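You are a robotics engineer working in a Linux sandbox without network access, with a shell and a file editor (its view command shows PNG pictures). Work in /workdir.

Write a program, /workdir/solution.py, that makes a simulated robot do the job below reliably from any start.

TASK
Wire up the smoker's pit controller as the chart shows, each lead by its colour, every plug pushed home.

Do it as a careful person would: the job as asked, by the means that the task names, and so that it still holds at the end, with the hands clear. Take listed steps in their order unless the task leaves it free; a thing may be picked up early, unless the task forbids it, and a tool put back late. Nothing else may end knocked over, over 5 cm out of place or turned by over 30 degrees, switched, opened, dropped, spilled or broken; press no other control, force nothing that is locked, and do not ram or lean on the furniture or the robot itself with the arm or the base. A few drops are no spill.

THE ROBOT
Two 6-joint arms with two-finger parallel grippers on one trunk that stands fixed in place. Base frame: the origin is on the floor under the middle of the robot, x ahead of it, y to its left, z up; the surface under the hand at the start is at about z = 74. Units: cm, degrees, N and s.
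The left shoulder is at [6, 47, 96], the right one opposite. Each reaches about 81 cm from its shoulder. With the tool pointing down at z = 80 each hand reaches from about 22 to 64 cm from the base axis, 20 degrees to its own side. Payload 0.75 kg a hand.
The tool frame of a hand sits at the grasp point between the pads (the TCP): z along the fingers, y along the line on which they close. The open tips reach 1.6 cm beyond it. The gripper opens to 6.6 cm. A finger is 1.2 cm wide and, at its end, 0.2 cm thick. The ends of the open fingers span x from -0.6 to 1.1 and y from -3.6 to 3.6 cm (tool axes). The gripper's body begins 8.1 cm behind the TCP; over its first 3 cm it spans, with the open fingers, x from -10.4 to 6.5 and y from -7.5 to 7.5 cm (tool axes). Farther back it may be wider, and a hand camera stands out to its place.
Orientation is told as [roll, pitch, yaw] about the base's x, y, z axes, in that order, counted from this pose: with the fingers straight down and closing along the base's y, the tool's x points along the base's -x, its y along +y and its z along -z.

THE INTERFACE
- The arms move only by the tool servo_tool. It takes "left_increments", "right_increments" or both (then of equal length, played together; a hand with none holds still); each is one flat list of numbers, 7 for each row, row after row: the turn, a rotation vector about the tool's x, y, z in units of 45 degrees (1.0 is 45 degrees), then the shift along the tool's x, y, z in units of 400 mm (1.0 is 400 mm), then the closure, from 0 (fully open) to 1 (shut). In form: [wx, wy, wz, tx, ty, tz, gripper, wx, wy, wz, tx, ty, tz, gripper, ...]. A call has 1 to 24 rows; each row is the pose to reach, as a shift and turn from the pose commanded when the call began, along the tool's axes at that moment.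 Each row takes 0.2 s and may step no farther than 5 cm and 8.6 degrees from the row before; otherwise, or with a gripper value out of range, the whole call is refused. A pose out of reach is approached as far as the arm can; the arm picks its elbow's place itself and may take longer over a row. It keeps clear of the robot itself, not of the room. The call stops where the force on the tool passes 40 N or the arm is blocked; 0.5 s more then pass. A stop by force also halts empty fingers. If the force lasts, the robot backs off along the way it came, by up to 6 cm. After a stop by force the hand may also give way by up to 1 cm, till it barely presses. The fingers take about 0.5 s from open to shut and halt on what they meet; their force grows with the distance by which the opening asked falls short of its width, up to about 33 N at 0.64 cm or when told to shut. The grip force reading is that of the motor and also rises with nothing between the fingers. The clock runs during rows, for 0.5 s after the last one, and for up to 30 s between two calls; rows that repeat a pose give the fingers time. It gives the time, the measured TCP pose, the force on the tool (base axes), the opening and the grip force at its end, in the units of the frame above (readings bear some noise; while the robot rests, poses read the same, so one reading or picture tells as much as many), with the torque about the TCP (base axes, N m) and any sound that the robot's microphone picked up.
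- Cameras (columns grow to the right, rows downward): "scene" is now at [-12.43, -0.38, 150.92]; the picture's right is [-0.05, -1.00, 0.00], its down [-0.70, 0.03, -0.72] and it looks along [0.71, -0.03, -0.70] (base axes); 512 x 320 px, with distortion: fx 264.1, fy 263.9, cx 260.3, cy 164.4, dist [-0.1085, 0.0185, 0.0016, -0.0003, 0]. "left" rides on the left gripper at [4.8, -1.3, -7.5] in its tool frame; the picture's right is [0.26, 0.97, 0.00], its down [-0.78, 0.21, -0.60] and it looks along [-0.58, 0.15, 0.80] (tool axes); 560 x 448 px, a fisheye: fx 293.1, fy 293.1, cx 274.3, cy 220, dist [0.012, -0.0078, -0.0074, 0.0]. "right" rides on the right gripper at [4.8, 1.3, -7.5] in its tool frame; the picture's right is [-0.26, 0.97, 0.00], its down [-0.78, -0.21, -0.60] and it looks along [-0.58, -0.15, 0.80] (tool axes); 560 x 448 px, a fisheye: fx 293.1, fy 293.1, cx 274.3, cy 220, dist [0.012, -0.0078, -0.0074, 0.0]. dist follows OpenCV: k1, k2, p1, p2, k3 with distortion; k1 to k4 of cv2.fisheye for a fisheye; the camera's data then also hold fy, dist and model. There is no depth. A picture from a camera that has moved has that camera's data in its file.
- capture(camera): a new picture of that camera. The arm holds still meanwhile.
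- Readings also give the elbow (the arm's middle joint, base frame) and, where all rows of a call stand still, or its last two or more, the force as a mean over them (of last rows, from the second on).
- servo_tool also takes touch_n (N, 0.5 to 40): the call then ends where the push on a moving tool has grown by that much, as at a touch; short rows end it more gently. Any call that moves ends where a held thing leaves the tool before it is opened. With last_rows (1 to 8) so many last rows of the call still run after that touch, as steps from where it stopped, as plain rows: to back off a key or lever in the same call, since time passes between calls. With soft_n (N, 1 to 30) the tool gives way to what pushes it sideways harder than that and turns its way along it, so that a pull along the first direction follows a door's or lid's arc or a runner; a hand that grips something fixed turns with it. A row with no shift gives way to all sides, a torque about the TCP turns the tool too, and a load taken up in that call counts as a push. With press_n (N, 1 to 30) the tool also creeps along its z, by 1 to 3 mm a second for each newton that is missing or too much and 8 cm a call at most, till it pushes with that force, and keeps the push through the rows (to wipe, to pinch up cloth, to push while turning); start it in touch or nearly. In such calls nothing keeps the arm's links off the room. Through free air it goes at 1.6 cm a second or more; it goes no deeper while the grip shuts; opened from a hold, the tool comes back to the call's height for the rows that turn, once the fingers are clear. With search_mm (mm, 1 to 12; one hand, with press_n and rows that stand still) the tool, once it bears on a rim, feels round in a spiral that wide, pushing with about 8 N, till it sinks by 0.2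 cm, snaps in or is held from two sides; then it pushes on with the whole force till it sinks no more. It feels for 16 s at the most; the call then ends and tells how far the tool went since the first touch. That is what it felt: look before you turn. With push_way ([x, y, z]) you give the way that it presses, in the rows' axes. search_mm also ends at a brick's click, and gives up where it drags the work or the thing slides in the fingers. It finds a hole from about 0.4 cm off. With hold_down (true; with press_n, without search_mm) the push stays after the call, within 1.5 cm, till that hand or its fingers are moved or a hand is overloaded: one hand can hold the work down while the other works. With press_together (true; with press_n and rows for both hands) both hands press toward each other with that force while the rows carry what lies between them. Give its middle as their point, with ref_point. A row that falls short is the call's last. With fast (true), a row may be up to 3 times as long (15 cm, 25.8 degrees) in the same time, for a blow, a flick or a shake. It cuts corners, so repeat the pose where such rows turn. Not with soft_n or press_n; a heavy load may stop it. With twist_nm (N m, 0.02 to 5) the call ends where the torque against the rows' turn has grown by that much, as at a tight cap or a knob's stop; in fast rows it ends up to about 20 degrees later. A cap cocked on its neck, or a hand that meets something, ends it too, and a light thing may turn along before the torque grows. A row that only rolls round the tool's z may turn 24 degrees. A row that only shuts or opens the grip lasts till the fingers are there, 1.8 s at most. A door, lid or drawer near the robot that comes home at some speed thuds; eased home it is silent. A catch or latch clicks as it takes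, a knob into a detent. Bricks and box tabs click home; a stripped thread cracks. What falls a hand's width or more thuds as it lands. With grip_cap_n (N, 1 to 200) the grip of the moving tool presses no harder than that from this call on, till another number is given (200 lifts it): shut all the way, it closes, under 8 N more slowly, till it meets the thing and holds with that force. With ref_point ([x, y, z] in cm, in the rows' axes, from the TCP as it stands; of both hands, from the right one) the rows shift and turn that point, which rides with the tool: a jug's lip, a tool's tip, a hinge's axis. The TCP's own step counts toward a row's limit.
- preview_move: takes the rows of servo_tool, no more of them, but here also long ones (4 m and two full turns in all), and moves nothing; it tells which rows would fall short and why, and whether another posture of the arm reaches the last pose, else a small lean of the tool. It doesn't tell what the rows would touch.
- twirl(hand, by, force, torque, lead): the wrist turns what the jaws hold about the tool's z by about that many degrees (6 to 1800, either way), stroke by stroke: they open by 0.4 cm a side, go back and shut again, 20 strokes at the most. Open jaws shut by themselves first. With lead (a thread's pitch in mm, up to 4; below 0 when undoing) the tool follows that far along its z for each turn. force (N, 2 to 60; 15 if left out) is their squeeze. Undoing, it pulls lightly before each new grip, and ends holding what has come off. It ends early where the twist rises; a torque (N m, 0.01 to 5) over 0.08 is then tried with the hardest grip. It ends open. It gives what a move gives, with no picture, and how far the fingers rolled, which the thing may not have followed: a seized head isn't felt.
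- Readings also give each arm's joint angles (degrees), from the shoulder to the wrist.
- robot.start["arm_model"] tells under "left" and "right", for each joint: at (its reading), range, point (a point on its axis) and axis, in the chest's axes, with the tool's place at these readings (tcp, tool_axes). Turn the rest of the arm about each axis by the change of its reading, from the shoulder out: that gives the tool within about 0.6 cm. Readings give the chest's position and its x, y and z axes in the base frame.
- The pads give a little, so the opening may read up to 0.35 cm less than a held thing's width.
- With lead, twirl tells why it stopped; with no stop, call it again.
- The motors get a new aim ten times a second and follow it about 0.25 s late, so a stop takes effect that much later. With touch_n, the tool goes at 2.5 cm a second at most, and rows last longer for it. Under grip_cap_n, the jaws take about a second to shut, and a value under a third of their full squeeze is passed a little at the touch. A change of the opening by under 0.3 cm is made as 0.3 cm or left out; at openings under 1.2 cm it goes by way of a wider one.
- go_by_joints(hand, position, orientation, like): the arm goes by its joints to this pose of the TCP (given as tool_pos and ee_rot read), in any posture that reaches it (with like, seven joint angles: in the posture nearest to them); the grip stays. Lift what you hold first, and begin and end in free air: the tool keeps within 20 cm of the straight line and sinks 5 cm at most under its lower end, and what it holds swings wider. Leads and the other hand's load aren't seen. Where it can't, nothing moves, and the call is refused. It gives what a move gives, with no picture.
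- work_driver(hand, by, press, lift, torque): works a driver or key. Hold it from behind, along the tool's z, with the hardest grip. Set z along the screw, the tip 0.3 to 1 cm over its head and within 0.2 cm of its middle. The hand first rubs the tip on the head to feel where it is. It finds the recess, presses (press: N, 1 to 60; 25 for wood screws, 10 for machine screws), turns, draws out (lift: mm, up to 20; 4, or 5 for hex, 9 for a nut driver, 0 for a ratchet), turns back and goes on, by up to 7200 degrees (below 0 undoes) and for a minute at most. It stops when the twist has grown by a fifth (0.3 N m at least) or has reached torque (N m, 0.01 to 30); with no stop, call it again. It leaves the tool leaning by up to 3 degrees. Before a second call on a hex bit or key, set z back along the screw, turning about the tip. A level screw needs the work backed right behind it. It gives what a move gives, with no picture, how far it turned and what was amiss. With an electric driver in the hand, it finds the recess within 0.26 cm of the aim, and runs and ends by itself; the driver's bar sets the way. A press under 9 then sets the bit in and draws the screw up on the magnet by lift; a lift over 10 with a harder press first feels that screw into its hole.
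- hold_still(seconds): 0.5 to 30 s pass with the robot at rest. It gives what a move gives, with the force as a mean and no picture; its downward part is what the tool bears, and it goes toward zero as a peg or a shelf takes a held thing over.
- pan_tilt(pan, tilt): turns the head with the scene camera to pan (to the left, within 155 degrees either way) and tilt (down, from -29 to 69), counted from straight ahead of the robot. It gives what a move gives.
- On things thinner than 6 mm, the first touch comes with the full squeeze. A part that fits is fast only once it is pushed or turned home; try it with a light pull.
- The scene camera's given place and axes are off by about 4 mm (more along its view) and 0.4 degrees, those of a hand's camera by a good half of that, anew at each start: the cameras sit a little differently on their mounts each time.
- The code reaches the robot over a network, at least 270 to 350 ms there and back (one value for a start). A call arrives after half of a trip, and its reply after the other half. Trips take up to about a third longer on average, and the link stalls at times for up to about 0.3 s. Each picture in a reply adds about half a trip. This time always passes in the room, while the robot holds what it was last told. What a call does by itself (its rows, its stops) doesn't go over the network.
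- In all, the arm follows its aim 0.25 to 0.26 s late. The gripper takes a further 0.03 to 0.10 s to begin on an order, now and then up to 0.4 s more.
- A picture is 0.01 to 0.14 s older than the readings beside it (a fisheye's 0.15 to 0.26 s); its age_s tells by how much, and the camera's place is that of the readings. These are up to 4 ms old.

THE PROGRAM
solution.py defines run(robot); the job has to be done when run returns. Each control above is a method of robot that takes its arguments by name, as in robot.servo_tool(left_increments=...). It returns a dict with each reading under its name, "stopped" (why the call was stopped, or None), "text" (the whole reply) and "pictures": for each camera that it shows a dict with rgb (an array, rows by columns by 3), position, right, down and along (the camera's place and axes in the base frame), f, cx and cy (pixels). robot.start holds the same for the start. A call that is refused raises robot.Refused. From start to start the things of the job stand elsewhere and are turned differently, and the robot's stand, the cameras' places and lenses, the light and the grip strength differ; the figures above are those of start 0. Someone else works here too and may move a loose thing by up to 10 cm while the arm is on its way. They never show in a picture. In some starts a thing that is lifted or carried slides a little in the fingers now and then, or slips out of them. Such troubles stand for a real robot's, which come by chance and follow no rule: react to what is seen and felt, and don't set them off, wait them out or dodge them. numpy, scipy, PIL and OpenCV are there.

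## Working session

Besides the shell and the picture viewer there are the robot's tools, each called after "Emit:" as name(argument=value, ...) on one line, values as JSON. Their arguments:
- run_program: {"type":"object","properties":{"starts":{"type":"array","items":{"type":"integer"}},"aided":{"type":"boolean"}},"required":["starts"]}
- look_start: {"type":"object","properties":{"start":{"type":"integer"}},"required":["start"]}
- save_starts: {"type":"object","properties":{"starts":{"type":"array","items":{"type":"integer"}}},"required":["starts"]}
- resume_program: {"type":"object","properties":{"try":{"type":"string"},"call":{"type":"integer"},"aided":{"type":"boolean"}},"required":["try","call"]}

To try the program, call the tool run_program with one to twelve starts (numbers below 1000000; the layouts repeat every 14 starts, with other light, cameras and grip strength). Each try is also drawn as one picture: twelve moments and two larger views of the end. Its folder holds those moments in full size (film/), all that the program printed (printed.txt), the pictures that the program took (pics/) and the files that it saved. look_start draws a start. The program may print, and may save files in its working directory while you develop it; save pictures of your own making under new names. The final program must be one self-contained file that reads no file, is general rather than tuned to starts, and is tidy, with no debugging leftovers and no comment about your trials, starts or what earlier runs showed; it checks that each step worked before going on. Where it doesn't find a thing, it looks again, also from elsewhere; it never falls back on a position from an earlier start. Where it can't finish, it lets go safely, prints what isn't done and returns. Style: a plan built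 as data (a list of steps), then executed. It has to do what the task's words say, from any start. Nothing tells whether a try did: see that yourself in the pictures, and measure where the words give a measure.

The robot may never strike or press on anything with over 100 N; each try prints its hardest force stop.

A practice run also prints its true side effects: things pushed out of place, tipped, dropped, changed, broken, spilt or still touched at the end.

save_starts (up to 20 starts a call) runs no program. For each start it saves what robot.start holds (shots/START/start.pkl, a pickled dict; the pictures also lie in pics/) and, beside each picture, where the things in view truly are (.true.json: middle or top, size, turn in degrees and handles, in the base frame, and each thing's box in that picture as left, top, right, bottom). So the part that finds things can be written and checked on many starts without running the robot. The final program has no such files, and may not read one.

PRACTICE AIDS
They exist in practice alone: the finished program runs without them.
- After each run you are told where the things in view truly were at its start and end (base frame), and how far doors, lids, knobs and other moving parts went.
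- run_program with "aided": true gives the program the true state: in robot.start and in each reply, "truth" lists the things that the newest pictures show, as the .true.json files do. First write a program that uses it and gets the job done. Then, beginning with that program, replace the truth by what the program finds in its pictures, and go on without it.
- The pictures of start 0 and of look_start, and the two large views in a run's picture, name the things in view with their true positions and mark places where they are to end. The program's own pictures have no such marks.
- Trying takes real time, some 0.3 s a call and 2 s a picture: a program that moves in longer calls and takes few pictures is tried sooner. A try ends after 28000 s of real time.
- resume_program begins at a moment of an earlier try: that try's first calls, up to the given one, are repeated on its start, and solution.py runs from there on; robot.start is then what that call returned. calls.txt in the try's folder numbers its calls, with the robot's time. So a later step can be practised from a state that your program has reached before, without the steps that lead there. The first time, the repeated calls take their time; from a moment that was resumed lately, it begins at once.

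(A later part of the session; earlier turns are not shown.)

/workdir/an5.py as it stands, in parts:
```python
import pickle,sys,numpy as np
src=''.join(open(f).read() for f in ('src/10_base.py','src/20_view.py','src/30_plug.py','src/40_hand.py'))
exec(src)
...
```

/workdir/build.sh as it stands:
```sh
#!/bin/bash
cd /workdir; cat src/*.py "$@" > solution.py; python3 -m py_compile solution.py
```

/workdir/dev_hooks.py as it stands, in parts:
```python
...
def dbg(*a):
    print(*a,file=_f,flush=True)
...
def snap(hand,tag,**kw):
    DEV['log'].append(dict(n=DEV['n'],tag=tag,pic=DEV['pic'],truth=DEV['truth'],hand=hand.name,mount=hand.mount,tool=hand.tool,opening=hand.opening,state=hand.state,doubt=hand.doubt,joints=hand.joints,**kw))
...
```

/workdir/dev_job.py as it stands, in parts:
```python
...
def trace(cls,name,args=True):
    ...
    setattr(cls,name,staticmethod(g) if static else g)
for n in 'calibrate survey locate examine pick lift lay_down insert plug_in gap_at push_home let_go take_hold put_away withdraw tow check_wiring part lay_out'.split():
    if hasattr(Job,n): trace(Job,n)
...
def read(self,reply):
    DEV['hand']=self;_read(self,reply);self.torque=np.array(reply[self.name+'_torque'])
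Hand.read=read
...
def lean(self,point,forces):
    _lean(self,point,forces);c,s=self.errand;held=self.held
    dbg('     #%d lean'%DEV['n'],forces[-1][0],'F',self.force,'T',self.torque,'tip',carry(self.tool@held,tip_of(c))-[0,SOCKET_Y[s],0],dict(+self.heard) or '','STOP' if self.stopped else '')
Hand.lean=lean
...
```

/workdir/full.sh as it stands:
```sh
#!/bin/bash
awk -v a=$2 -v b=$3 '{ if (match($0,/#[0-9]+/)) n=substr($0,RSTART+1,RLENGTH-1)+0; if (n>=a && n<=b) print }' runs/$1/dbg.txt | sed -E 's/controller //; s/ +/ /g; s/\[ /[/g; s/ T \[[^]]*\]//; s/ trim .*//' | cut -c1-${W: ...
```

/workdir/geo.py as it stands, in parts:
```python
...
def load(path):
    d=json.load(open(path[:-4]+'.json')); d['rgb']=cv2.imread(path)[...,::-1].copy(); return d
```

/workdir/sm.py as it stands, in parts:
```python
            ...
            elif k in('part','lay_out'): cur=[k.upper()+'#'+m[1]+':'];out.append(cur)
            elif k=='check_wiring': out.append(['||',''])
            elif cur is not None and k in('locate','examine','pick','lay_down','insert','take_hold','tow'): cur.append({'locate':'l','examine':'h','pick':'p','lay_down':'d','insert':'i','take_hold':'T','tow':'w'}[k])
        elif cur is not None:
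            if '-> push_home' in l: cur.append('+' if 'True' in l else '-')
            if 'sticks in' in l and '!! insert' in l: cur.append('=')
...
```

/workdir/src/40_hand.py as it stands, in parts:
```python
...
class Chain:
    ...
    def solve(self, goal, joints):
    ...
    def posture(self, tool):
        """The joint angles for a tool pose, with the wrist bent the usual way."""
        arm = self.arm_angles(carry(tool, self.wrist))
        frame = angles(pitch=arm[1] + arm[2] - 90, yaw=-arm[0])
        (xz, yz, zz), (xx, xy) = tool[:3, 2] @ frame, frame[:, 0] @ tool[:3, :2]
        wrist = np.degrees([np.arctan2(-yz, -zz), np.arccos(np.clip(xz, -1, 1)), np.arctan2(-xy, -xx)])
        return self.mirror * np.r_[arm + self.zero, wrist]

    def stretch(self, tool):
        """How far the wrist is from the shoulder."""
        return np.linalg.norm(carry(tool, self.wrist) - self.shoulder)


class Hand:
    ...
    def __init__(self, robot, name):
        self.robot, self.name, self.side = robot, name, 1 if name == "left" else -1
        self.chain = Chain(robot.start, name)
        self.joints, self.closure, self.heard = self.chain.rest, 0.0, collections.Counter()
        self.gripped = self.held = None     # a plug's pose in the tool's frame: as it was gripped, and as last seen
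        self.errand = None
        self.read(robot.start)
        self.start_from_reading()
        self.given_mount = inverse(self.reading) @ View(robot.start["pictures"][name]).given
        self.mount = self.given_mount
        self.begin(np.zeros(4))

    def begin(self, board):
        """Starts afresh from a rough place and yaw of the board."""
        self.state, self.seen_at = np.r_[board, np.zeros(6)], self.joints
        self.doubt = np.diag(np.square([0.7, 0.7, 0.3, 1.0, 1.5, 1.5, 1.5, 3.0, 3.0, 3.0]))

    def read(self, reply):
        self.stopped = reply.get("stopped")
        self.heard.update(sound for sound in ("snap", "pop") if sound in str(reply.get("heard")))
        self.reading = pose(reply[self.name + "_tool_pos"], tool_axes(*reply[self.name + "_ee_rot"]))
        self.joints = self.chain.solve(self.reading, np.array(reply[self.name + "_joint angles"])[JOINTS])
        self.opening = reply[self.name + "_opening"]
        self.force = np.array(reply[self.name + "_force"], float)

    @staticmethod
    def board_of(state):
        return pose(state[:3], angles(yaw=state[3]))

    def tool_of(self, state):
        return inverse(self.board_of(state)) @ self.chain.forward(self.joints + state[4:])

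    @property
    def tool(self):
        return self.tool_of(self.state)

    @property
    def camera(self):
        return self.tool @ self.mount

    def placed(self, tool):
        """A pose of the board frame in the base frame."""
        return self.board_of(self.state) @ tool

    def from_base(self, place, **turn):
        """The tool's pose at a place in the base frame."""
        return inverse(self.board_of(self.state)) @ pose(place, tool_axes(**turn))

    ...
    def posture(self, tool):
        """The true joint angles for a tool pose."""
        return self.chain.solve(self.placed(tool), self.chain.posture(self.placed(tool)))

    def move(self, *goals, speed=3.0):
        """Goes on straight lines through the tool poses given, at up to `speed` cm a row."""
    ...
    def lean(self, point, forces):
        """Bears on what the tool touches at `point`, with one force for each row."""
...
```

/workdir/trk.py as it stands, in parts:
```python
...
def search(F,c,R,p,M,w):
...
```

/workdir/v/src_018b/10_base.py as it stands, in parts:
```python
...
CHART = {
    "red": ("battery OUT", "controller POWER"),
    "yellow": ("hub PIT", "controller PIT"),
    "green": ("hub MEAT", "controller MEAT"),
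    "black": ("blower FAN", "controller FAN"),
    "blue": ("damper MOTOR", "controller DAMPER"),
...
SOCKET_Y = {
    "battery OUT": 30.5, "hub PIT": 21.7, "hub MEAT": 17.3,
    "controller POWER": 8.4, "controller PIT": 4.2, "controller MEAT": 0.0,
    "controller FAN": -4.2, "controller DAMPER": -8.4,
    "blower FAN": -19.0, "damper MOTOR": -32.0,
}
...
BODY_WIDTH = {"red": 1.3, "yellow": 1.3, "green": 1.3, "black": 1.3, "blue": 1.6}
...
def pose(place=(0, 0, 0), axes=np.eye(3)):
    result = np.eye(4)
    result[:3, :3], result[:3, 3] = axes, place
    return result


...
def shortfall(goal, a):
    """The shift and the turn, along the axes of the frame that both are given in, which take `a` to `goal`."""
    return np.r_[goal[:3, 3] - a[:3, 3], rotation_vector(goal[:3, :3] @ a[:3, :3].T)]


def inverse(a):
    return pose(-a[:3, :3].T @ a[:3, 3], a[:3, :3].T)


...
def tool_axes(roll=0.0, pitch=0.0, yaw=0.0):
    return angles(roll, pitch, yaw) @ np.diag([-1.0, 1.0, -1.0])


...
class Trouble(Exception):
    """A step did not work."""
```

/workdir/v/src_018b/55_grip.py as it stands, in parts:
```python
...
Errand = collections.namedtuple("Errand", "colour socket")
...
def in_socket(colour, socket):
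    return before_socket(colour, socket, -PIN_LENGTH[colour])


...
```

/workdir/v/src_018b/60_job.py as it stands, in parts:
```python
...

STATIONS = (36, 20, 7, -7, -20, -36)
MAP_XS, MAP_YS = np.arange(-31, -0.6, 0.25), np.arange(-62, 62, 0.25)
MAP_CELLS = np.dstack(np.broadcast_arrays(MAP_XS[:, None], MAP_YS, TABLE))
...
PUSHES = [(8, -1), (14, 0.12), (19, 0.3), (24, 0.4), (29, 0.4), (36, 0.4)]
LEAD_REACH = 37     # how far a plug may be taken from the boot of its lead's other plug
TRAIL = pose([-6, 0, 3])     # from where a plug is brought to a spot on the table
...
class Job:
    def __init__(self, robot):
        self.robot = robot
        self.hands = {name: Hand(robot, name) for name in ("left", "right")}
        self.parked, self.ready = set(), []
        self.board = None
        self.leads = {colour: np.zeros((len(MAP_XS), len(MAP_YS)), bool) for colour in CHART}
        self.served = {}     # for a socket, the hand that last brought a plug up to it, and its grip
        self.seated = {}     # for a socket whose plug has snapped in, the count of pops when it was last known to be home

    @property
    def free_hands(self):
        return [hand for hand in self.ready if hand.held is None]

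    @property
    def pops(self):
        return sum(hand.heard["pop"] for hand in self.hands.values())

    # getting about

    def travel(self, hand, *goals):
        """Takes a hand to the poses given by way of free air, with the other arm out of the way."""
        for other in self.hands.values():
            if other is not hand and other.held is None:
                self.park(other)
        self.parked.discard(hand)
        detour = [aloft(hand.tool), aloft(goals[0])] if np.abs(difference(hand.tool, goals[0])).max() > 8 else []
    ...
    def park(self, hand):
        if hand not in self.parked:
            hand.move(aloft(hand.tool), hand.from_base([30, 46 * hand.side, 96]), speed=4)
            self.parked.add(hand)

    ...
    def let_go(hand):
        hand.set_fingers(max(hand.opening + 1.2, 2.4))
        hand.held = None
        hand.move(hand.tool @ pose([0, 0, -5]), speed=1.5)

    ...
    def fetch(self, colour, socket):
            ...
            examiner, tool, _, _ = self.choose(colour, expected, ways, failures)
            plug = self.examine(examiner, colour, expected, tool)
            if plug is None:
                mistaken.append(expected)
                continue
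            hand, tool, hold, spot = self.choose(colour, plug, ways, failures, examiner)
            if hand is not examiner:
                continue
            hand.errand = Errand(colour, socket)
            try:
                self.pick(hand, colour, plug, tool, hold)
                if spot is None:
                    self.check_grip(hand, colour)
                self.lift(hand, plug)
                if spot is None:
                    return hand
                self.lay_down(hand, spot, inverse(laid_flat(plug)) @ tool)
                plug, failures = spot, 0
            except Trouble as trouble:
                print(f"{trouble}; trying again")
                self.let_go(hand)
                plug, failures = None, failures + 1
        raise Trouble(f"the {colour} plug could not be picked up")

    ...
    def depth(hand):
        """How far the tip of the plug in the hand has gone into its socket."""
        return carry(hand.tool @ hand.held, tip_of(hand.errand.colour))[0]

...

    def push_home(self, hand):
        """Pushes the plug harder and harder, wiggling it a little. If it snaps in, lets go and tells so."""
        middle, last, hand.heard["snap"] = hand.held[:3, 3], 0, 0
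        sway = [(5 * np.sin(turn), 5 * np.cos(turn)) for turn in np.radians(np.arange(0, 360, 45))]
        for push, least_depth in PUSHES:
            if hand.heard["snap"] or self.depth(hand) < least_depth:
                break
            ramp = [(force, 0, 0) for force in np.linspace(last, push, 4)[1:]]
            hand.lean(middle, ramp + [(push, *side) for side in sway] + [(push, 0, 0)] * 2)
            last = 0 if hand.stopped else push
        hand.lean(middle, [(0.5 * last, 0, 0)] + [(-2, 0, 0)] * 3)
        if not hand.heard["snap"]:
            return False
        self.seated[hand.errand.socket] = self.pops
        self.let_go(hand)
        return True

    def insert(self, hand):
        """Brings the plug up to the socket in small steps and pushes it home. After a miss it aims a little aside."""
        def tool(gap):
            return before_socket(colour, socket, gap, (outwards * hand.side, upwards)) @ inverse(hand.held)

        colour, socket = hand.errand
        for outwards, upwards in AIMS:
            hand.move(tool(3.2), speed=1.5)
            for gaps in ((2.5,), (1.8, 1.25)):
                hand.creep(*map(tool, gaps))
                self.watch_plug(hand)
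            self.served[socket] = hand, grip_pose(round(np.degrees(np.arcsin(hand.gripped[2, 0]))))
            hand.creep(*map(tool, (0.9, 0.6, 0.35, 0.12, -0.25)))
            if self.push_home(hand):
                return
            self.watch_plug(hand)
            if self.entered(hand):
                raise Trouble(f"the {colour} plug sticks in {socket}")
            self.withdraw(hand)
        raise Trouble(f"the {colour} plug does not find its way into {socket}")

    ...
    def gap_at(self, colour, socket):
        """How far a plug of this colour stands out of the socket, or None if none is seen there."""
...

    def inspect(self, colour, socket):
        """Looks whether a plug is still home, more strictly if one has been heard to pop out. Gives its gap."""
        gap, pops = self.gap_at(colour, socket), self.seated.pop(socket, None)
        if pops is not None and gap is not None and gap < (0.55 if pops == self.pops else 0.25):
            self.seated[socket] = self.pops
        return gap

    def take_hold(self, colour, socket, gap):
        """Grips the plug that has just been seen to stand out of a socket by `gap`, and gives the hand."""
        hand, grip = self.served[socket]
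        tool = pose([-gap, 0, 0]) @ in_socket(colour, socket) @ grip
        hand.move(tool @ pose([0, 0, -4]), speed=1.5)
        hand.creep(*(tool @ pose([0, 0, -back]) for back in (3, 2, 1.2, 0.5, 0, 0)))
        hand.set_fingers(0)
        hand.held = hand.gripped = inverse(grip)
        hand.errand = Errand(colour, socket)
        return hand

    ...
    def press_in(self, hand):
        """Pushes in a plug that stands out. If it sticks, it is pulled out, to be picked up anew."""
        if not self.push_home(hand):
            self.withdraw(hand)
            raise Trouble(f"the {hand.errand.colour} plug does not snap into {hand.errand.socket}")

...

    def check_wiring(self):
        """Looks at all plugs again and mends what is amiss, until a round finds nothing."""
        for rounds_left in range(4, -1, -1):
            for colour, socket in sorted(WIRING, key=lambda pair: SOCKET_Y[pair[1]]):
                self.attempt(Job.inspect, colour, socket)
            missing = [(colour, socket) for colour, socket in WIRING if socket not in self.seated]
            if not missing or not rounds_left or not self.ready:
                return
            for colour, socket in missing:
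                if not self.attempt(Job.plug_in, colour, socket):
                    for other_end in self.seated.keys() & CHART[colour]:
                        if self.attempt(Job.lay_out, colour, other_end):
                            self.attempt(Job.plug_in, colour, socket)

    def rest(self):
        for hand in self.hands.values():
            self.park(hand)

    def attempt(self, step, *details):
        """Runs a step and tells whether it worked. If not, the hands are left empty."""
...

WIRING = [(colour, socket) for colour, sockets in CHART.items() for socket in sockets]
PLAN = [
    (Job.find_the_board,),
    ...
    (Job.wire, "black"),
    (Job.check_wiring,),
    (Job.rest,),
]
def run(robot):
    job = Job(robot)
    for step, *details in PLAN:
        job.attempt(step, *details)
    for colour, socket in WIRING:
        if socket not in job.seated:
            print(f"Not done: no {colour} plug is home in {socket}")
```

```bash
cd /workdir && python3 - <<'E'
import re,glob,collections,numpy as np
S=collections.defaultdict(list);snap=collections.defaultdict(collections.Counter)
for d in sorted(glob.glob('runs/01[58]*')):
    col=None;done=False
    for l in open(d+'/dbg.txt'):
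        m=re.match(r'#(\d+) t=\d+ push_home\(\w+:(\w+)',l)
        if m: col=m[2];done=False
        m=re.search(r'lean (\S+) F \[(.*?)\]',l)
        if m and m[1]!='-2':
            S[m[1]].append((np.linalg.norm(np.array(m[2].split(),float)),'STOP' in l))
            if 'snap' in l and not done: snap[col][int(m[1])]+=1;done=True
for k,v in S.items():
    v=np.array(v);print(k,len(v),'stops',v[:,1].sum(),'F pct',np.percentile(v[v[:,1]==0,0],[5,50,95,100]).round(1) if (v[:,1]==0).any() else '')
for c,v in snap.items(): print(c,sorted(v.items()))
E
./full.sh 015_start47 553 580 | cut -c1-200
```

```text
8 273 stops 0.0 F pct [ 5.   8.9 19.3 28.3]
14 269 stops 0.0 F pct [ 8.2 13.  23.5 30.6]
19 260 stops 3.0 F pct [12.1 18.  29.2 33.8]
24 132 stops 9.0 F pct [16.4 22.5 31.8 34.3]
29 27 stops 6.0 F pct [17.9 26.5 34.  35.5]
36 15 stops 6.0 F pct [21.4 26.5 35.3 35.4]
red [(14, 3), (19, 48), (24, 3)]
blue [(19, 9), (24, 39), (29, 3)]
yellow [(14, 2), (19, 12), (24, 31), (29, 3), (36, 5)]
black [(14, 2), (19, 39), (24, 8), (29, 2)]
green [(19, 19), (24, 24), (29, 4), (36, 2)]
#553 t=1165 gap_at(black, blower FAN)
 #555 look right jump [-0.04 0.01 0.02 -0.02 -0.18 0.05]
 fit black [0.06 0.01 -0.01 0.88 0.22 -0.77] 44/59 [-1.34 -18.99 -0.01] [0.9 0.2 -0.8] true [52.6, -14.0, 78.5] -88 tilt 1 mine [53.3, -14.5, 78.2]
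 fit black [0.87 0.01 -0.01 0.87 1.09 -0.96] 43/59 [-1.33 -18.99 -0.01] [0.9 1.1 -0.9] true [52.6, -14.0, 78.5] -88 tilt 1 mine [53.3, -14.5, 78.2]
 -> gap_at -0.06
#555 t=1166 check_wiring()
#555 t=1166 gap_at(blue, damper MOTOR)
 #557 look right jump [0.01 0.08 -0.01 -0.09 -0.05 -0.03]
 fit blue [-0.61 0.07 -0.01 6.02 -0.06 0.69] 18/55 [-2.01 -31.93 -0.01] [6. -0.1 0.7] true [52.4, -26.7, 78.5] -8 tilt -1 mine [52.5, -27.4, 78.2]
 fit blue [0.43 0.28 -0.06 0.53 -0.74 -7.67] 47/53 [-1.77 -31.72 -0.06] [0.6 -0.7 -7.7] true [52.4, -26.7, 78.5] -8 tilt -1 mine [52.8, -27.2, 78.1]
 -> gap_at 0.37
#557 t=1170 gap_at(black, blower FAN)
 #559 look right jump [-0.03 -0. 0.04 0.01 -0.04 0.11]
 fit black [0.05 0.01 -0.01 1.33 0.22 -0.71] 44/58 [-1.35 -18.99 -0.01] [1.3 0.2 -0.7] true [52.6, -14.0, 78.5] -88 tilt 1 mine [53.3, -14.5, 78.2]
 fit black [0.86 0.01 -0.02 1.67 0.94 -0.9 ] 45/59 [-1.34 -18.99 -0.02] [1.7 1. -0.9] true [52.6, -14.0, 78.5] -88 tilt 1 mine [53.3, -14.5, 78.2]
 -> gap_at -0.06
#559 t=1175 gap_at(blue, DAMPER)
 #561 look right jump [-0.03 0.06 -0.05 -0.05 -0.03 0.18]
 fit blue [-0.09 0.07 -0.01 1.74 -0. -1.24] 47/53 [-1.49 -8.33 -0.01] [1.7 0. -1.2] true [52.6, -3.3, 78.5] -3 tilt 0 mine [53.2, -3.8, 78.2]
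 fit blue [0.69 0.08 0. 2.27 0.65 -1.59] 52/53 [-1.51 -8.32 0. ] [2.3 0.7 -1.6] true [52.6, -3.3, 78.5] -3 tilt 0 mine [53.2, -3.8, 78.2]
 -> gap_at 0.11
#561 t=1178 gap_at(black, FAN)
 #564 look left jump [-0.1 0.01 0.01 -0.04 -0.01 0.02]
 fit black [-0.09 -0.03 -0.01 -0.37 -0. 0.03] 25/43 [-1.49 -4.23 -0.01] [-0.4 -0. 0. ] true [52.5, 0.8, 78.5] 1 tilt -1 mine [52.0, 0.8, 78.2]
 fit black [0.62 -0.05 0. 1.69 -0.61 1.7 ] 26/44 [-1.58 -4.25 0. ] [1.7 -0.6 1.7] true [52.5, 0.8, 78.5] 1 tilt -1 mine [51.9, 0.8, 78.2]
 -> gap_at 0.18
#564 t=1188 gap_at(green, MEAT)
 #566 look left jump [-0.07 -0.05 -0.03 0.12 -0.01 0.09]
 fit green [-0.04 0.04 0. -2.1 0.26 -0.24] 50/57 [-1.44 0.04 0. ] [-2.1 0.3 -0.2] true [52.8, 5.0, 78.5] -180 tilt -1 mine [52.0, 5.1, 78.2]
 fit green [0.76 0.05 0.01 -3.28 1.03 -0.01] 56/56 [-1.44 0.05 0.01] [-3.3 1. -0. ] true [52.8, 5.0, 78.5] -180 tilt -1 mine [52.0, 5.1, 78.2]
 -> gap_at 0.04
#566 t=1192 gap_at(yellow, PIT)
 #568 look left jump [-0.02 0.04 0.01 -0.04 -0. -0.04]
 fit yellow [-0.09 0.04 0. 0.18 0.04 0.4 ] 53/53 [-1.49 4.24 0. ] [0.2 0. 0.4] true [52.8, 9.2, 78.5] 0 tilt -1 mine [52.0, 9.3, 78.2]
 fit yellow [0.69 0.04 0.01 0.33 0.15 0.61] 53/53 [-1.51 4.24 0.01] [0.3 0.1 0.6] true [52.8, 9.2, 78.5] 0 tilt -1 mine [52.0, 9.3, 78.2]
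 -> gap_at 0.09
#568 t=1195 gap_at(red, POWER)
 #570 look left jump [-0.05 0.01 0.06 0.12 -0.08 -0.02]
 fit red [-0.25 0.11 0.01 0.18 1. -2.04] 52/54 [-1.65 8.51 0.01] [0.2 1. -2. ] true [52.4, 13.5, 78.5] -2 tilt 1 mine [51.9, 13.5, 78.2]
 fit red [0.54 0.12 0.02 0.68 1.91 -2.17] 51/54 [-1.66 8.52 0.02] [0.6 1.9 -2.2] true [52.4, 13.5, 78.5] -2 tilt 1 mine [51.9, 13.5, 78.2]
 -> gap_at 0.25
#570 t=1198 gap_at(green, hub MEAT)
 #572 look left jump [-0.06 0.04 0.05 -0.03 0.04 0. ]
 fit green [-0.01 0.02 0. 0.71 0.35 -0.28] 51/51 [-1.41 17.32 0. ] [0.7 0.3 -0.3] true [52.8, 22.3, 78.5] 0 tilt 0 mine [52.2, 22.3, 78.2]
 fit green [0.78 0.02 0.01 0.92 1.05 -0.18] 50/50 [-1.42 17.32 0.01] [0.9 1.1 -0.2] true [52.8, 22.3, 78.5] 0 tilt 0 mine [52.2, 22.3, 78.2]
 -> gap_at 0.01
#572 t=1201 gap_at(yellow, hub PIT)
 #574 look left jump [-0.05 0.02 0.03 -0.04 -0.01 0. ]
 fit yellow [-0.03 0.03 -0. 0.09 0.47 0.2 ] 55/55 [-1.43 21.73 -0. ] [0.1 0.5 0.2] true [52.9, 26.7, 78.5] 0 tilt 0 mine [52.2, 26.8, 78.2]
 fit yellow [0.77 0.03 0. 0.43 1.1 0.33] 54/54 [-1.43 21.73 0. ] [0.4 1.1 0.3] true [52.9, 26.7, 78.5] 0 tilt 0 mine [52.2, 26.8, 78.2]
 -> gap_at 0.03
#574 t=1204 gap_at(red, battery OUT)
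 #576 look left jump [-0.08 0. -0.02 -0.04 -0.01 -0.04]
 fit red [-0.25 -0.03 -0.01 1.28 0.23 0.73] 55/55 [-1.65 30.47 -0.01] [1.3 0.2 0.7] true [52.4, 35.5, 78.5] -179 tilt 0 mine [52.0, 35.5, 78.2]
 fit red [0.55 -0.03 -0.01 1.27 0.83 0.85] 57/57 [-1.65 30.47 -0.01] [1.3 0.8 0.9] true [52.4, 35.5, 78.5] -179 tilt 0 mine [52.0, 35.5, 78.2]
 -> gap_at 0.25
#576 t=1208 plug_in(blue, damper MOTOR)
#576 t=1208 gap_at(blue, damper MOTOR)
 #579 look right jump [0.04 0.01 0.03 -0.02 0.04 -0.11]
 fit blue [-0.55 0.07 -0.01 4.85 0.31 1.36] 17/52 [-1.95 -31.93 -0.01] [4.8 0.2 1.4] true [52.4, -26.7, 78.5] -8 tilt -1 mine [52.6, -27.4, 78.2]
 fit blue [0.37 0.24 -0.04 3.76 0.03 -3.57] 27/52 [-1.83 -31.76 -0.04] [3.8 0.1 -3.6] true [52.4, -26.7, 78.5] -8 tilt -1 mine [52.7, -27.2, 78.1]
 -> gap_at 0.43
#579 t=1216 take_hold(blue, damper MOTOR, 0.43)
```

```bash
cd /workdir && python3 - <<'E'
import re,glob,collections,numpy as np
np.set_printoptions(suppress=True,precision=0,linewidth=200)
rows=[]
for d in sorted(glob.glob('runs/01[58]*')):
    seq=None
    for l in open(d+'/dbg.txt'):
        m=re.match(r'#(\d+) t=\d+ push_home\((.*)\)',l)
        if m: seq=[d[-3:],m[1],m[2],[],None];rows.append(seq)
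        m=re.search(r'lean (\S+) F \[(.*?)\].*tip \[(.*?)\]',l)
        if m: seq[3].append((m[1],np.array(m[2].split(),float),'STOP' in l,'snap' in l,float(m[3].split()[0])))
        m=re.match(r'\s+-> gap_at (\S+)',l)
        if m and seq and seq[4] is None: seq[4]=m[1]
for r in rows:
    if any(x[2] for x in r[3]): print(r[0],r[1],r[2],' '.join('%s:%.0f/%.0f%s%s(%.2f)'%(x[0],-x[1][0],np.linalg.norm(x[1]),'S'*x[2],'*'*x[3],x[4]) for x in r[3]),'gap',r[4])
F=[]
for r in rows:
    s=[x for x in r[3] if x[3] and x[0]!='-2']
    if s and not s[0][2]: F.append((-s[0][1][0],np.linalg.norm(s[0][1])))
print(np.percentile(F,[0,5,25,50,75,95,100],axis=0).T)
F=[]
for r in rows:
    s=[x for x in r[3] if not x[3] and x[0]!='-2' and not x[2]]
    if s and any(x[3] for x in r[3]): F.append((-s[-1][1][0],np.linalg.norm(s[-1][1])))
print(np.percentile(F,[0,5,25,50,75,95,100],axis=0).T)
E
```

```text
t42 242 left:green:hub MEAT 8:9/9(0.35) 14:11/11(0.81) 19:15/16(1.06) 24:28/28(1.15) 29:28/28(1.37) 36:4/5S(1.40) -2:-0/1(1.39) gap None
t44 371 left:yellow:controller PIT 8:2/8(0.64) 14:14/15(0.84) 19:-2/6S(0.95) 24:21/22*(1.35) -2:-5/9*(1.33) gap 0.11
t45 436 left:yellow:controller PIT 8:5/5(0.55) 14:15/16(0.87) 19:14/16(1.01) 24:24/25(1.09) 29:5/7S(1.10) 36:31/31*(1.56) -2:-4/10*(1.54) gap 0.02
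t45 474 left:yellow:controller PIT 8:7/8(0.42) 14:20/22(0.69) 19:10/15(0.86) 24:24/25(0.94) 29:-3/5S(0.94) 36:5/8S(0.97) -2:1/4(0.96) gap None
t46 342 right:green:controller MEAT 8:6/7(0.50) 14:-0/16(0.92) 19:18/18(1.27) 24:-10/21S*(1.48) -2:-4/7*(1.47) gap 0.03
t46 385 left:yellow:controller PIT 8:9/9(0.34) 14:2/14(0.69) 19:4/19(0.82) 24:13/21S(0.79) 29:16/17*(1.44) -2:14/23*(1.43) gap 0.07
t47 390 left:yellow:controller PIT 8:10/12(0.41) 14:10/10(0.80) 19:25/27(0.85) 24:26/27(0.96) 29:3/6S(0.94) 36:21/22*(1.57) -2:-2/3*(1.51) gap 0.07
t47 587 right:blue:damper MOTOR 8:17/18(1.05) 14:12/12(1.40) 19:30/32(1.50) 24:8/11S(1.50) 29:26/26(1.55) 36:35/35(1.60) -2:10/12(1.54) gap None
t52 313 right:yellow:controller PIT 8:5/6(0.45) 14:10/10(0.87) 19:22/23(1.02) 24:-6/10S(1.03) 29:20/20(1.15) 36:30/31(1.28) -2:-3/4(1.26) gap 0.22
t54 311 left:green:hub MEAT 8:7/7(0.33) 14:8/9(0.75) 19:18/19(0.86) 24:24/24(1.00) 29:4/6S(1.03) 36:20/21*(1.48) -2:-0/4*(1.48) gap 0.00
t54 418 left:yellow:controller PIT 8:6/7(0.49) 14:16/16(0.65) 19:17/18(0.72) 24:10/17S(0.77) 29:17/20(0.91) 36:13/22S*(1.38) -2:8/15*(1.37) gap 0.10
t54 502 right:black:controller FAN 8:22/28(0.29) 14:5/11(0.33) 19:9/14S(0.22) -2:8/13(0.13) gap None
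t70 677 right:blue:controller DAMPER 8:11/13(0.90) 14:17/18(1.08) 19:8/14(1.46) 24:30/31(1.51) 29:20/24(1.56) 36:2/4S(1.56) -2:6/10(1.51) gap None
114 421 left:yellow:controller PIT 8:0/8(0.51) 14:9/11(0.95) 19:28/33(1.06) 24:-8/12S*(1.47) -2:-11/17*(1.47) gap 0.08
115 364 left:green:controller MEAT 8:16/19(0.49) 14:5/14(0.88) 19:29/33(1.00) 24:-10/18S(0.99) 29:29/30(1.12) 36:24/25*(1.62) -2:-0/2*(1.58) gap 0.01
117 494 right:black:blower FAN 8:19/21(0.59) 14:20/20(0.69) 19:23/23(0.77) 24:1/6S(0.77) 29:27/27(0.91) 36:1/5S(0.98) -2:2/4(0.97) gap -0.21
119 268 left:green:hub MEAT 8:-2/6(0.56) 14:5/8(1.02) 19:-4/8S(1.06) 24:26/26(1.07) 29:18/19(1.09) 36:35/35(1.11) -2:-5/7(1.04) gap 0.50
122 317 right:green:controller MEAT 8:6/6(0.52) 14:10/11(0.90) 19:19/20(1.07) 24:-0/2S(1.28) 29:21/21*(1.51) -2:-2/3*(1.49) gap 0.08
122 449 left:yellow:hub PIT 8:11/12(0.52) 14:18/20(0.83) 19:26/28(0.98) 24:30/31(1.07) 29:2/5S(1.09) 36:26/27*(1.51) -2:-0/3*(1.49) gap -0.03
124 419 left:yellow:controller PIT 8:2/5(0.33) 14:8/8(0.70) 19:16/16(0.83) 24:22/23(0.97) 29:9/14S(0.97) 36:26/26*(1.46) -2:13/22*(1.43) gap 0.07
124 495 left:yellow:hub PIT 8:15/17(0.45) 14:8/9(0.82) 19:19/19(0.92) 24:22/22(0.98) 29:25/25(1.12) 36:6/8S(1.10) -2:2/3(1.09) gap 0.52
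[[ 2. 10. 15. 19. 23. 29. 34.]
 [10. 12. 16. 19. 24. 31. 35.]]
[[ 2.  6. 13. 16. 20. 26. 32.]
 [ 6. 10. 14. 17. 21. 28. 34.]]
```

```bash
cd /workdir && python3 - <<'E'
p='src/40_hand.py';s=open(p).read()
s=s.replace('''        self.joints, self.closure, self.heard = self.chain.rest, 0.0, collections.Counter()
''','''        self.joints, self.closure, self.heard_snap = self.chain.rest, 0.0, False
''')
s=s.replace('''        self.heard.update(sound for sound in ("snap", "pop") if sound in str(reply.get("heard")))
''','''        self.heard_snap |= "snap" in str(reply.get("heard"))
''')
s=s.replace('''        self.force = np.array(reply[self.name + "_force"], float)
''','')
open(p,'w').write(s)

p='src/60_job.py';s=open(p).read()
def sub(a,b):
    global s
    assert s.count(a)==1,a
    s=s.replace(a,b)
def between(a,b,new):
    global s
    i=s.index(a);j=s.index(b,i);s=s[:i]+new+s[j:]
sub('''LEAD_REACH = 37 ''','''# How far a plug may be seen to stand out: if it is pressed no more, if it counts as home, if it counts as held.
FLUSH_GAP, HOME_GAP, HELD_GAP = 0.14, 0.22, 0.55
LEAD_REACH = 37 ''')
sub('''        self.seated = {}     # for a socket whose plug has snapped in, the count of pops when it was last known to be home
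''','''        self.seated = {}     # for a socket whose plug has snapped in, how far that plug was last seen to stand out
''')
between('''    @property
    def pops(self):''','''    # getting about''','''    @property
    def amiss(self):
        return [(colour, socket) for colour, socket in WIRING if self.seated.get(socket, np.inf) > HOME_GAP]

''')
between('''    def push_home(self, hand):''','''    def insert(self, hand):''','''    def push(self, hand, pushes):
        """Pushes the plug harder and harder, wiggling it a little, unless it is heard to snap in."""
        middle, last, hand.heard_snap = hand.held[:3, 3], 0, False
        sway = [(5 * np.sin(turn), 5 * np.cos(turn)) for turn in np.radians(np.arange(0, 360, 45))]
        for push, least_depth in pushes:
            if hand.heard_snap or self.depth(hand) < least_depth:
                break
            ramp = [(force, 0, 0) for force in np.linspace(last, push, 4)[1:]]
            hand.lean(middle, ramp + [(push, *side) for side in sway] + [(push, 0, 0)] * 2)
            last = 0 if hand.stopped else push
        hand.lean(middle, [(0.5 * last, 0, 0)] + [(-2, 0, 0)] * 3)

    def snap_in(self, hand):
        """Pushes the plug into its socket. If it snaps in, lets go and tells so."""
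        self.push(hand, PUSHES)
        if not hand.heard_snap:
            return False
        self.seated[hand.errand.socket] = 0
        self.let_go(hand)
        return True

''')
sub('            if self.push_home(hand):\n','            if self.snap_in(hand):\n')
sub('        if not self.push_home(hand):\n','        if not self.snap_in(hand):\n')
between('''    def inspect(self, colour, socket):''','''    def take_hold(''','''    def inspect(self, colour, socket):
        """Looks whether a plug that has snapped in is still held in its socket. Gives the gap of any plug there."""
        gap = self.gap_at(colour, socket)
        if self.seated.pop(socket, None) is not None and gap is not None and gap < HELD_GAP:
            self.seated[socket] = gap
        return gap

''')
sub('''        tool = pose([-gap, 0, 0]) @ in_socket(colour, socket) @ grip
''','''        tool = pose([-max(gap, 0), 0, 0]) @ in_socket(colour, socket) @ grip
''')
sub('''        hand.errand = Errand(colour, socket)
        return hand

    def plug_in(self, colour, socket):
        """Sees to it that a plug of this colour is home in the socket."""
''','''        hand.errand = Errand(colour, socket)
        if hand.opening < BODY_WIDTH[colour] - 0.4:
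            raise Trouble(f"the fingers missed the {colour} plug in {socket}")
        return hand

    def plug_in(self, colour, socket):
        """Sees to it that a plug of this colour has snapped into the socket."""
''')
sub('''        """Pushes in a plug that stands out. If it sticks, it is pulled out, to be picked up anew."""
''','''        """Pushes in a plug that stands loose in its socket. If it sticks, it is pulled out, to be picked up anew."""
''')
between('''    def check_wiring(self):''','''    def rest(self):''','''    def press_home(self, colour, socket):
        """Presses a plug that has snapped in until it is seen flush. Tugs on its cord may have drawn it out a little."""
        self.inspect(colour, socket)
        for count in range(4, len(PUSHES) + 1):
            if socket in self.seated:
                hand = self.take_hold(colour, socket, self.seated[socket])
                self.push(hand, PUSHES[1:count])
                self.let_go(hand)
                self.inspect(colour, socket)
            if self.seated.get(socket, 0) < FLUSH_GAP:
                return

    def check_wiring(self):
        """Looks at all plugs again and mends what is amiss, until a round finds nothing."""
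        for rounds_left in range(4, -1, -1):
            for colour, socket in WIRING:
                self.attempt(Job.inspect, colour, socket)
            if not self.amiss or not rounds_left or not self.ready:
                return
            for colour, socket in self.amiss:
                if not self.attempt(Job.plug_in, colour, socket):
                    for other_end in self.seated.keys() & CHART[colour] - {socket}:
                        if self.attempt(Job.lay_out, colour, other_end):
                            self.attempt(Job.plug_in, colour, socket)
                self.attempt(Job.press_home, colour, socket)

''')
sub('''WIRING = [(colour, socket) for colour, sockets in CHART.items() for socket in sockets]
''','')
sub('''    (Job.check_wiring,),
''','''    *((Job.press_home, colour, socket) for colour, socket in WIRING),
    (Job.check_wiring,),
''')
sub('''    for colour, socket in WIRING:
        if socket not in job.seated:
            print(f"Not done: no {colour} plug is home in {socket}")
''','''    for colour, socket in job.amiss:
        print(f"Not done: no {colour} plug is home in {socket}")
''')
sub('''STATIONS = (36, 20, 7, -7, -20, -36)
''','''WIRING = [(colour, socket) for socket in SOCKET_Y for colour in CHART if socket in CHART[colour]]
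STATIONS = (36, 20, 7, -7, -20, -36)
''')
sub('''self.seated.keys() & CHART[colour] - {socket}''','''(self.seated.keys() & CHART[colour]) - {socket}''')
open(p,'w').write(s)

p='dev_job.py';s=open(p).read()
s=s.replace('gap_at push_home let_go','gap_at snap_in press_home let_go')
s=s.replace("dict(+self.heard) or ''","'snap' if self.heard_snap else ''")
s=s.replace("self.torque=np.array(reply[self.name+'_torque'])","self.torque=np.array(reply[self.name+'_torque']);self.force=np.array(reply[self.name+'_force'],float)")
s+='''
trace(Hand,'command_outright')
'''
open(p,'w').write(s)
s=open('sm.py').read()
s=s.replace("'-> push_home' in l","'-> push_home' in l or '-> snap_in' in l").replace("elif k=='check_wiring'","elif k=='press_home': cur=['P'];out.append(cur)\n            elif k=='check_wiring'").replace("'take_hold','tow'): cur","'take_hold','tow','command_outright'): cur").replace("'tow':'w'","'tow':'w','command_outright':'(OOR)'")
open('sm.py','w').write(s)
E
cat > dev_oor.py <<'E'

def oor_test(self):
    hand=self.hands['left'];hand.begin(np.array([54,0,78.5,0.]))
    def probe(tag):
        for p in ([30,46,96],[40,5,100],[30,46,96]):
            g=hand.from_base(p);hand.trim[:]=0;hand.move(g);dbg(tag,p,'err',shortfall(hand.placed(g),hand.reading))
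    probe('before')
    hand.move(hand.from_base([38,0,100]))
    hand.move(pose([0,0,0])@inverse(hand.board_of(hand.state))@pose([43,-11,88],tool_axes(66,-84,-71)))
    dbg('joints',hand.joints)
    hand.move(pose([0,0,0])@inverse(hand.board_of(hand.state))@pose([43,-13,84],tool_axes(66,-84,-71)))
    dbg('joints',hand.joints)
    hand.move(hand.from_base([38,0,100]))
    probe('after shoulder')
    hand.move(hand.from_base([44,0,100]),hand.from_base([47,-3,100]))
    dbg('joints',hand.joints)
    hand.move(hand.from_base([38,10,100]))
    probe('after stretch')
def park_right(self):
    self.park(self.hands['right'])
PLAN=[(Job.find_the_board,),(oor_test,)]
E
./build.sh dev_hooks.py dev_job.py dev_oor.py && python3 - <<'E'
import pickle,glob,numpy as np
exec(''.join(open(f).read() for f in sorted(glob.glob('/workdir/src/*.py'))))
np.set_printoptions(suppress=True,precision=2,linewidth=200)
class R: pass
r=R();r.start=pickle.load(open('shots/0/start.pkl','rb'))
J=Job(r);h=J.hands['left']
for p,t in (([43,-11,88],(66,-84,-71)),([43,-13,84],(66,-84,-71)),([44,0,100],(0,0,0)),([47,-3,100],(0,0,0))):
    T=pose(p,tool_axes(*t));print(h.chain.solve(T,h.chain.posture(T)),h.chain.stretch(T),Rotation.from_matrix(T[:3,:3]@tool_axes()).as_euler('xyz',degrees=True))
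E
```

```text
[ 73.09  73.83  35.16 -94.91  68.61 103.92] 59.26963989518732 [ 66. -84. -71.]
[ 73.6   81.98  25.71 -94.32  68.45 102.53] 61.76656677316748 [ 66. -84. -71.]
[ 51.03  51.13  23.26   0.04 105.37  50.99] 65.03362584121952 [0. 0. 0.]
[ 50.63  53.72  20.59   0.04 105.12  50.59] 68.97424198300983 [0. 0. 0.]
```

```bash
cd /workdir && cat > dev_oor.py <<'E'

def oor_test(self):
    hand=self.hands['left'];hand.begin(np.array([54,0,78.5,0.]))
    def probe(tag):
        for p in ([30,46,96],[34,10,94],[30,46,96]):
            g=hand.from_base(p);hand.trim[:]=0;hand.move(g);dbg(tag,p,'err',shortfall(hand.placed(g),hand.reading))
    def at(p,t): return inverse(hand.board_of(hand.state))@pose(p,tool_axes(*t))
    probe('before')
    hand.move(hand.from_base([34,8,94]))
    hand.move(at([43,-11,88],(66,-84,-71)))
    dbg('joints',hand.joints)
    hand.move(at([43,-9,93],(66,-84,-71)))
    dbg('joints',hand.joints)
    hand.move(hand.from_base([34,8,94]))
    probe('after shoulder')
    hand.move(hand.from_base([34,8,94]),hand.from_base([42,2,96]))
    dbg('joints',hand.joints)
    hand.move(hand.from_base([34,8,94]))
    probe('after stretch')
PLAN=[(Job.find_the_board,),(oor_test,)]
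E
./build.sh dev_hooks.py dev_job.py dev_oor.py
```

```text
(no output)
```

Emit:
run_program(starts=[0])

```text
start 0: the program ran to its end; ended at 68 s after 20 calls; force stops 0; side effects: none; picture: runs/019_start0/film.png
truly, at the start (base frame, cm): yellow lead middle [34.3, 34.9, 74.3]; yellow plug middle [42.6, 45.0, 74.6], turned -62.0 degrees; yellow plug middle [47.4, 36.2, 74.6], turned -62.0 degrees; red lead middle [32.7, 5.7, 74.6]; red plug middle [42.2, 14.4, 74.6], turned -71.0 degrees; red plug middle [45.8, 5.0, 74.6], turned -72.0 degrees; blue lead middle [33.0, 5.4, 74.5]; blue plug middle [45.3, 9.3, 74.6], turned -91.0 degrees; blue plug middle [44.7, -0.7, 74.7], turned -95.0 degrees; green lead middle [30.6, -5.8, 74.3]; green plug middle [43.4, -8.3, 74.6], turned -123.0 degrees; green plug middle [38.0, -16.7, 74.6], turned -123.0 degrees; black lead middle [35.9, -23.4, 74.3]; black plug middle [49.1, -20.7, 74.6], turned -107.0 degrees; black plug middle [46.3, -30.3, 74.6], turned -107.0 degrees; wiring chart middle [78.1, 6.1, 91.8], turned -86.0 degrees
truly, at the end (base frame, cm): yellow lead middle [34.3, 34.9, 74.3]; yellow plug middle [42.6, 45.0, 74.6], turned -62.0 degrees; yellow plug middle [47.4, 36.2, 74.6], turned -62.0 degrees; red lead middle [32.7, 5.7, 74.6]; red plug middle [42.2, 14.4, 74.6], turned -71.0 degrees; red plug middle [45.8, 5.0, 74.6], turned -72.0 degrees; blue lead middle [33.0, 5.4, 74.5]; blue plug middle [45.3, 9.3, 74.6], turned -91.0 degrees; blue plug middle [44.7, -0.7, 74.7], turned -95.0 degrees; green lead middle [30.6, -5.8, 74.3]; green plug middle [43.4, -8.3, 74.6], turned -123.0 degrees; green plug middle [38.0, -16.7, 74.6], turned -123.0 degrees; black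 lead middle [35.9, -23.4, 74.3]; black plug middle [49.1, -20.7, 74.6], turned -107.0 degrees; black plug middle [46.3, -30.3, 74.6], turned -107.0 degrees
Not done: no red plug is home in battery OUT
Not done: no yellow plug is home in hub PIT
Not done: no green plug is home in hub MEAT
Not done: no red plug is home in controller POWER
Not done: no yellow plug is home in controller PIT
Not done: no green plug is home in controller MEAT
Not done: no black plug is home in controller FAN
Not done: no blue plug is home in controller DAMPER
Not done: no black plug is home in blower FAN
Not done: no blue plug is home in damper MOTOR
```

```bash
cd /workdir && cat runs/019_start0/dbg.txt | cut -c1-250; python3 - <<'E'
import pickle
for n,k,kw,o in pickle.load(open('runs/019_start0/calls.pkl','rb')):
    print(n,k,o['time'],o['left_tool_pos'],o['left_ee_rot'],o['left_joint angles'],kw if k=='go_by_joints' else '')
E
```

```text
before [30, 46, 96] err [ 0.45  0.06  0.18  0.5  -0.3   0.1 ]
before [34, 10, 94] err [-0.23  0.12  0.46 -0.3   0.1   0.2 ]
before [30, 46, 96] err [ 0.23  0.23  0.09  0.5  -0.4   0.1 ]
   #9 ['left hand out of reach, approached as far as the arm can: row 18 (row 18: joint 2 at its end (1 is at the shoulder); short by 0.9 cm and 4.0 degrees)']
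#9 t=27 command_outright()
joints [ 73.05  70.08  40.14 -89.31  69.23 100.36]
joints [ 72.64  64.47  49.26 -97.99  68.33 108.91]
after shoulder [30, 46, 96] err [ 0.35  0.18  0.33 -0.2  -1.1  -0.1 ]
after shoulder [34, 10, 94] err [ 0.12 -0.2   1.38 -1.3  -1.    0.11]
after shoulder [30, 46, 96] err [ 0.35  0.22  0.52 -0.2  -1.3  -0.2 ]
joints [ 51.27  57.17  19.34  -0.47 104.92  51.  ]
after stretch [30, 46, 96] err [ 0.53 -0.04  0.45 -0.2  -1.2  -0.2 ]
after stretch [34, 10, 94] err [ 0.12 -0.24  1.14 -1.2  -0.9   0.01]
after stretch [30, 46, 96] err [ 0.34  0.08  0.38 -0.1  -0.9  -0.1 ]
END t=68 calls=20 cpu=1
1 servo_tool 2.7 [29.64, 45.92, 95.86] [-0.5, 0.3, -0.2] [2.2, -19.4, 0.0, 129.8, 0.5, 70.0, 1.8] 
2 servo_tool 6.4 [29.58, 45.93, 95.83] [-0.5, 0.3, -0.1] [2.2, -19.5, 0.0, 129.9, 0.5, 69.9, 1.8] 
3 pan_tilt 7.8 [29.57, 45.93, 95.83] [-0.5, 0.3, -0.1] [2.2, -19.5, 0.0, 129.9, 0.6, 69.9, 1.8] 
5 servo_tool 9.8 [29.55, 45.94, 95.82] [-0.5, 0.3, -0.1] [2.1, -19.5, 0.0, 130.0, 0.6, 69.9, 1.8] 
6 servo_tool 13.9 [34.23, 9.88, 93.54] [0.3, -0.1, -0.2] [52.9, 24.0, 0.0, 80.3, -0.2, 75.9, 52.7] 
7 servo_tool 18.0 [29.77, 45.77, 95.91] [-0.5, 0.4, -0.1] [2.5, -19.1, 0.0, 129.4, 0.6, 70.1, 2.1] 
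8 servo_tool 22.1 [34.23, 8.1, 93.7] [0.7, -0.3, -0.3] [54.3, 26.9, 0.0, 75.4, -0.6, 78.1, 54.1] 
9 servo_tool 26.6 [42.78, -9.71, 87.64] [47.8, -78.8, -50.9] [73.1, 70.0, 0.0, 40.3, -89.5, 69.2, 100.5] 
10 go_by_joints 27.7 [42.8, -9.7, 87.59] [47.5, -78.7, -50.5] [73.1, 70.1, 0.0, 40.1, -89.3, 69.2, 100.3] {'hand': 'left', 'position': [42.85142714815872, -9.944595371139933, 89.84060889082741], 'orientation': [43.33786859705596, -80.5660671080819, -46.50935803892202], 'like': [73.06630879462683, 68.0, 0.0, 40.40236869007315, -89.50041210335259, 69.16972505167605, 100.56849932331625]}
11 servo_tool 29.5 [42.91, -9.46, 90.87] [74.1, -83.8, -79.8] [72.6, 64.5, 0.0, 49.2, -98.0, 68.3, 108.8] 
12 servo_tool 34.6 [34.12, 7.78, 94.15] [-0.5, -0.7, -0.7] [54.4, 26.3, 0.0, 75.5, -0.2, 77.4, 53.7] 
13 servo_tool 38.7 [29.65, 45.82, 95.67] [0.2, 1.1, 0.1] [3.0, -18.7, 0.0, 129.5, -0.1, 70.3, 3.1] 
14 servo_tool 42.8 [33.88, 10.2, 92.62] [1.3, 1.0, -0.1] [52.8, 24.6, 0.0, 81.4, 0.0, 75.7, 52.7] 
15 servo_tool 46.9 [29.65, 45.78, 95.48] [0.2, 1.3, 0.2] [3.0, -18.4, 0.0, 129.7, -0.1, 70.0, 3.2] 
16 servo_tool 52.4 [41.85, 2.54, 94.27] [1.4, 0.5, -0.1] [51.3, 57.0, 0.0, 19.6, -0.5, 104.8, 51.0] 
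17 servo_tool 55.3 [34.08, 8.14, 93.81] [0.8, 0.2, -0.3] [54.3, 26.9, 0.0, 75.2, -0.3, 78.7, 54.0] 
18 servo_tool 59.4 [29.47, 46.04, 95.55] [0.2, 1.2, 0.2] [2.5, -18.9, 0.0, 130.0, -0.1, 70.1, 2.6] 
19 servo_tool 63.4 [33.88, 10.24, 92.86] [1.2, 0.9, 0.0] [52.8, 24.3, 0.0, 81.3, 0.0, 75.9, 52.8] 
20 servo_tool 67.6 [29.66, 45.92, 95.62] [0.1, 0.9, 0.1] [2.6, -18.7, 0.0, 129.7, -0.1, 70.0, 2.7] 
```

```bash
cd /workdir && ./build.sh dev_hooks.py dev_job.py && rm -rf v/src_020 && cp -r src v/src_020
```

```text
(no output)
```

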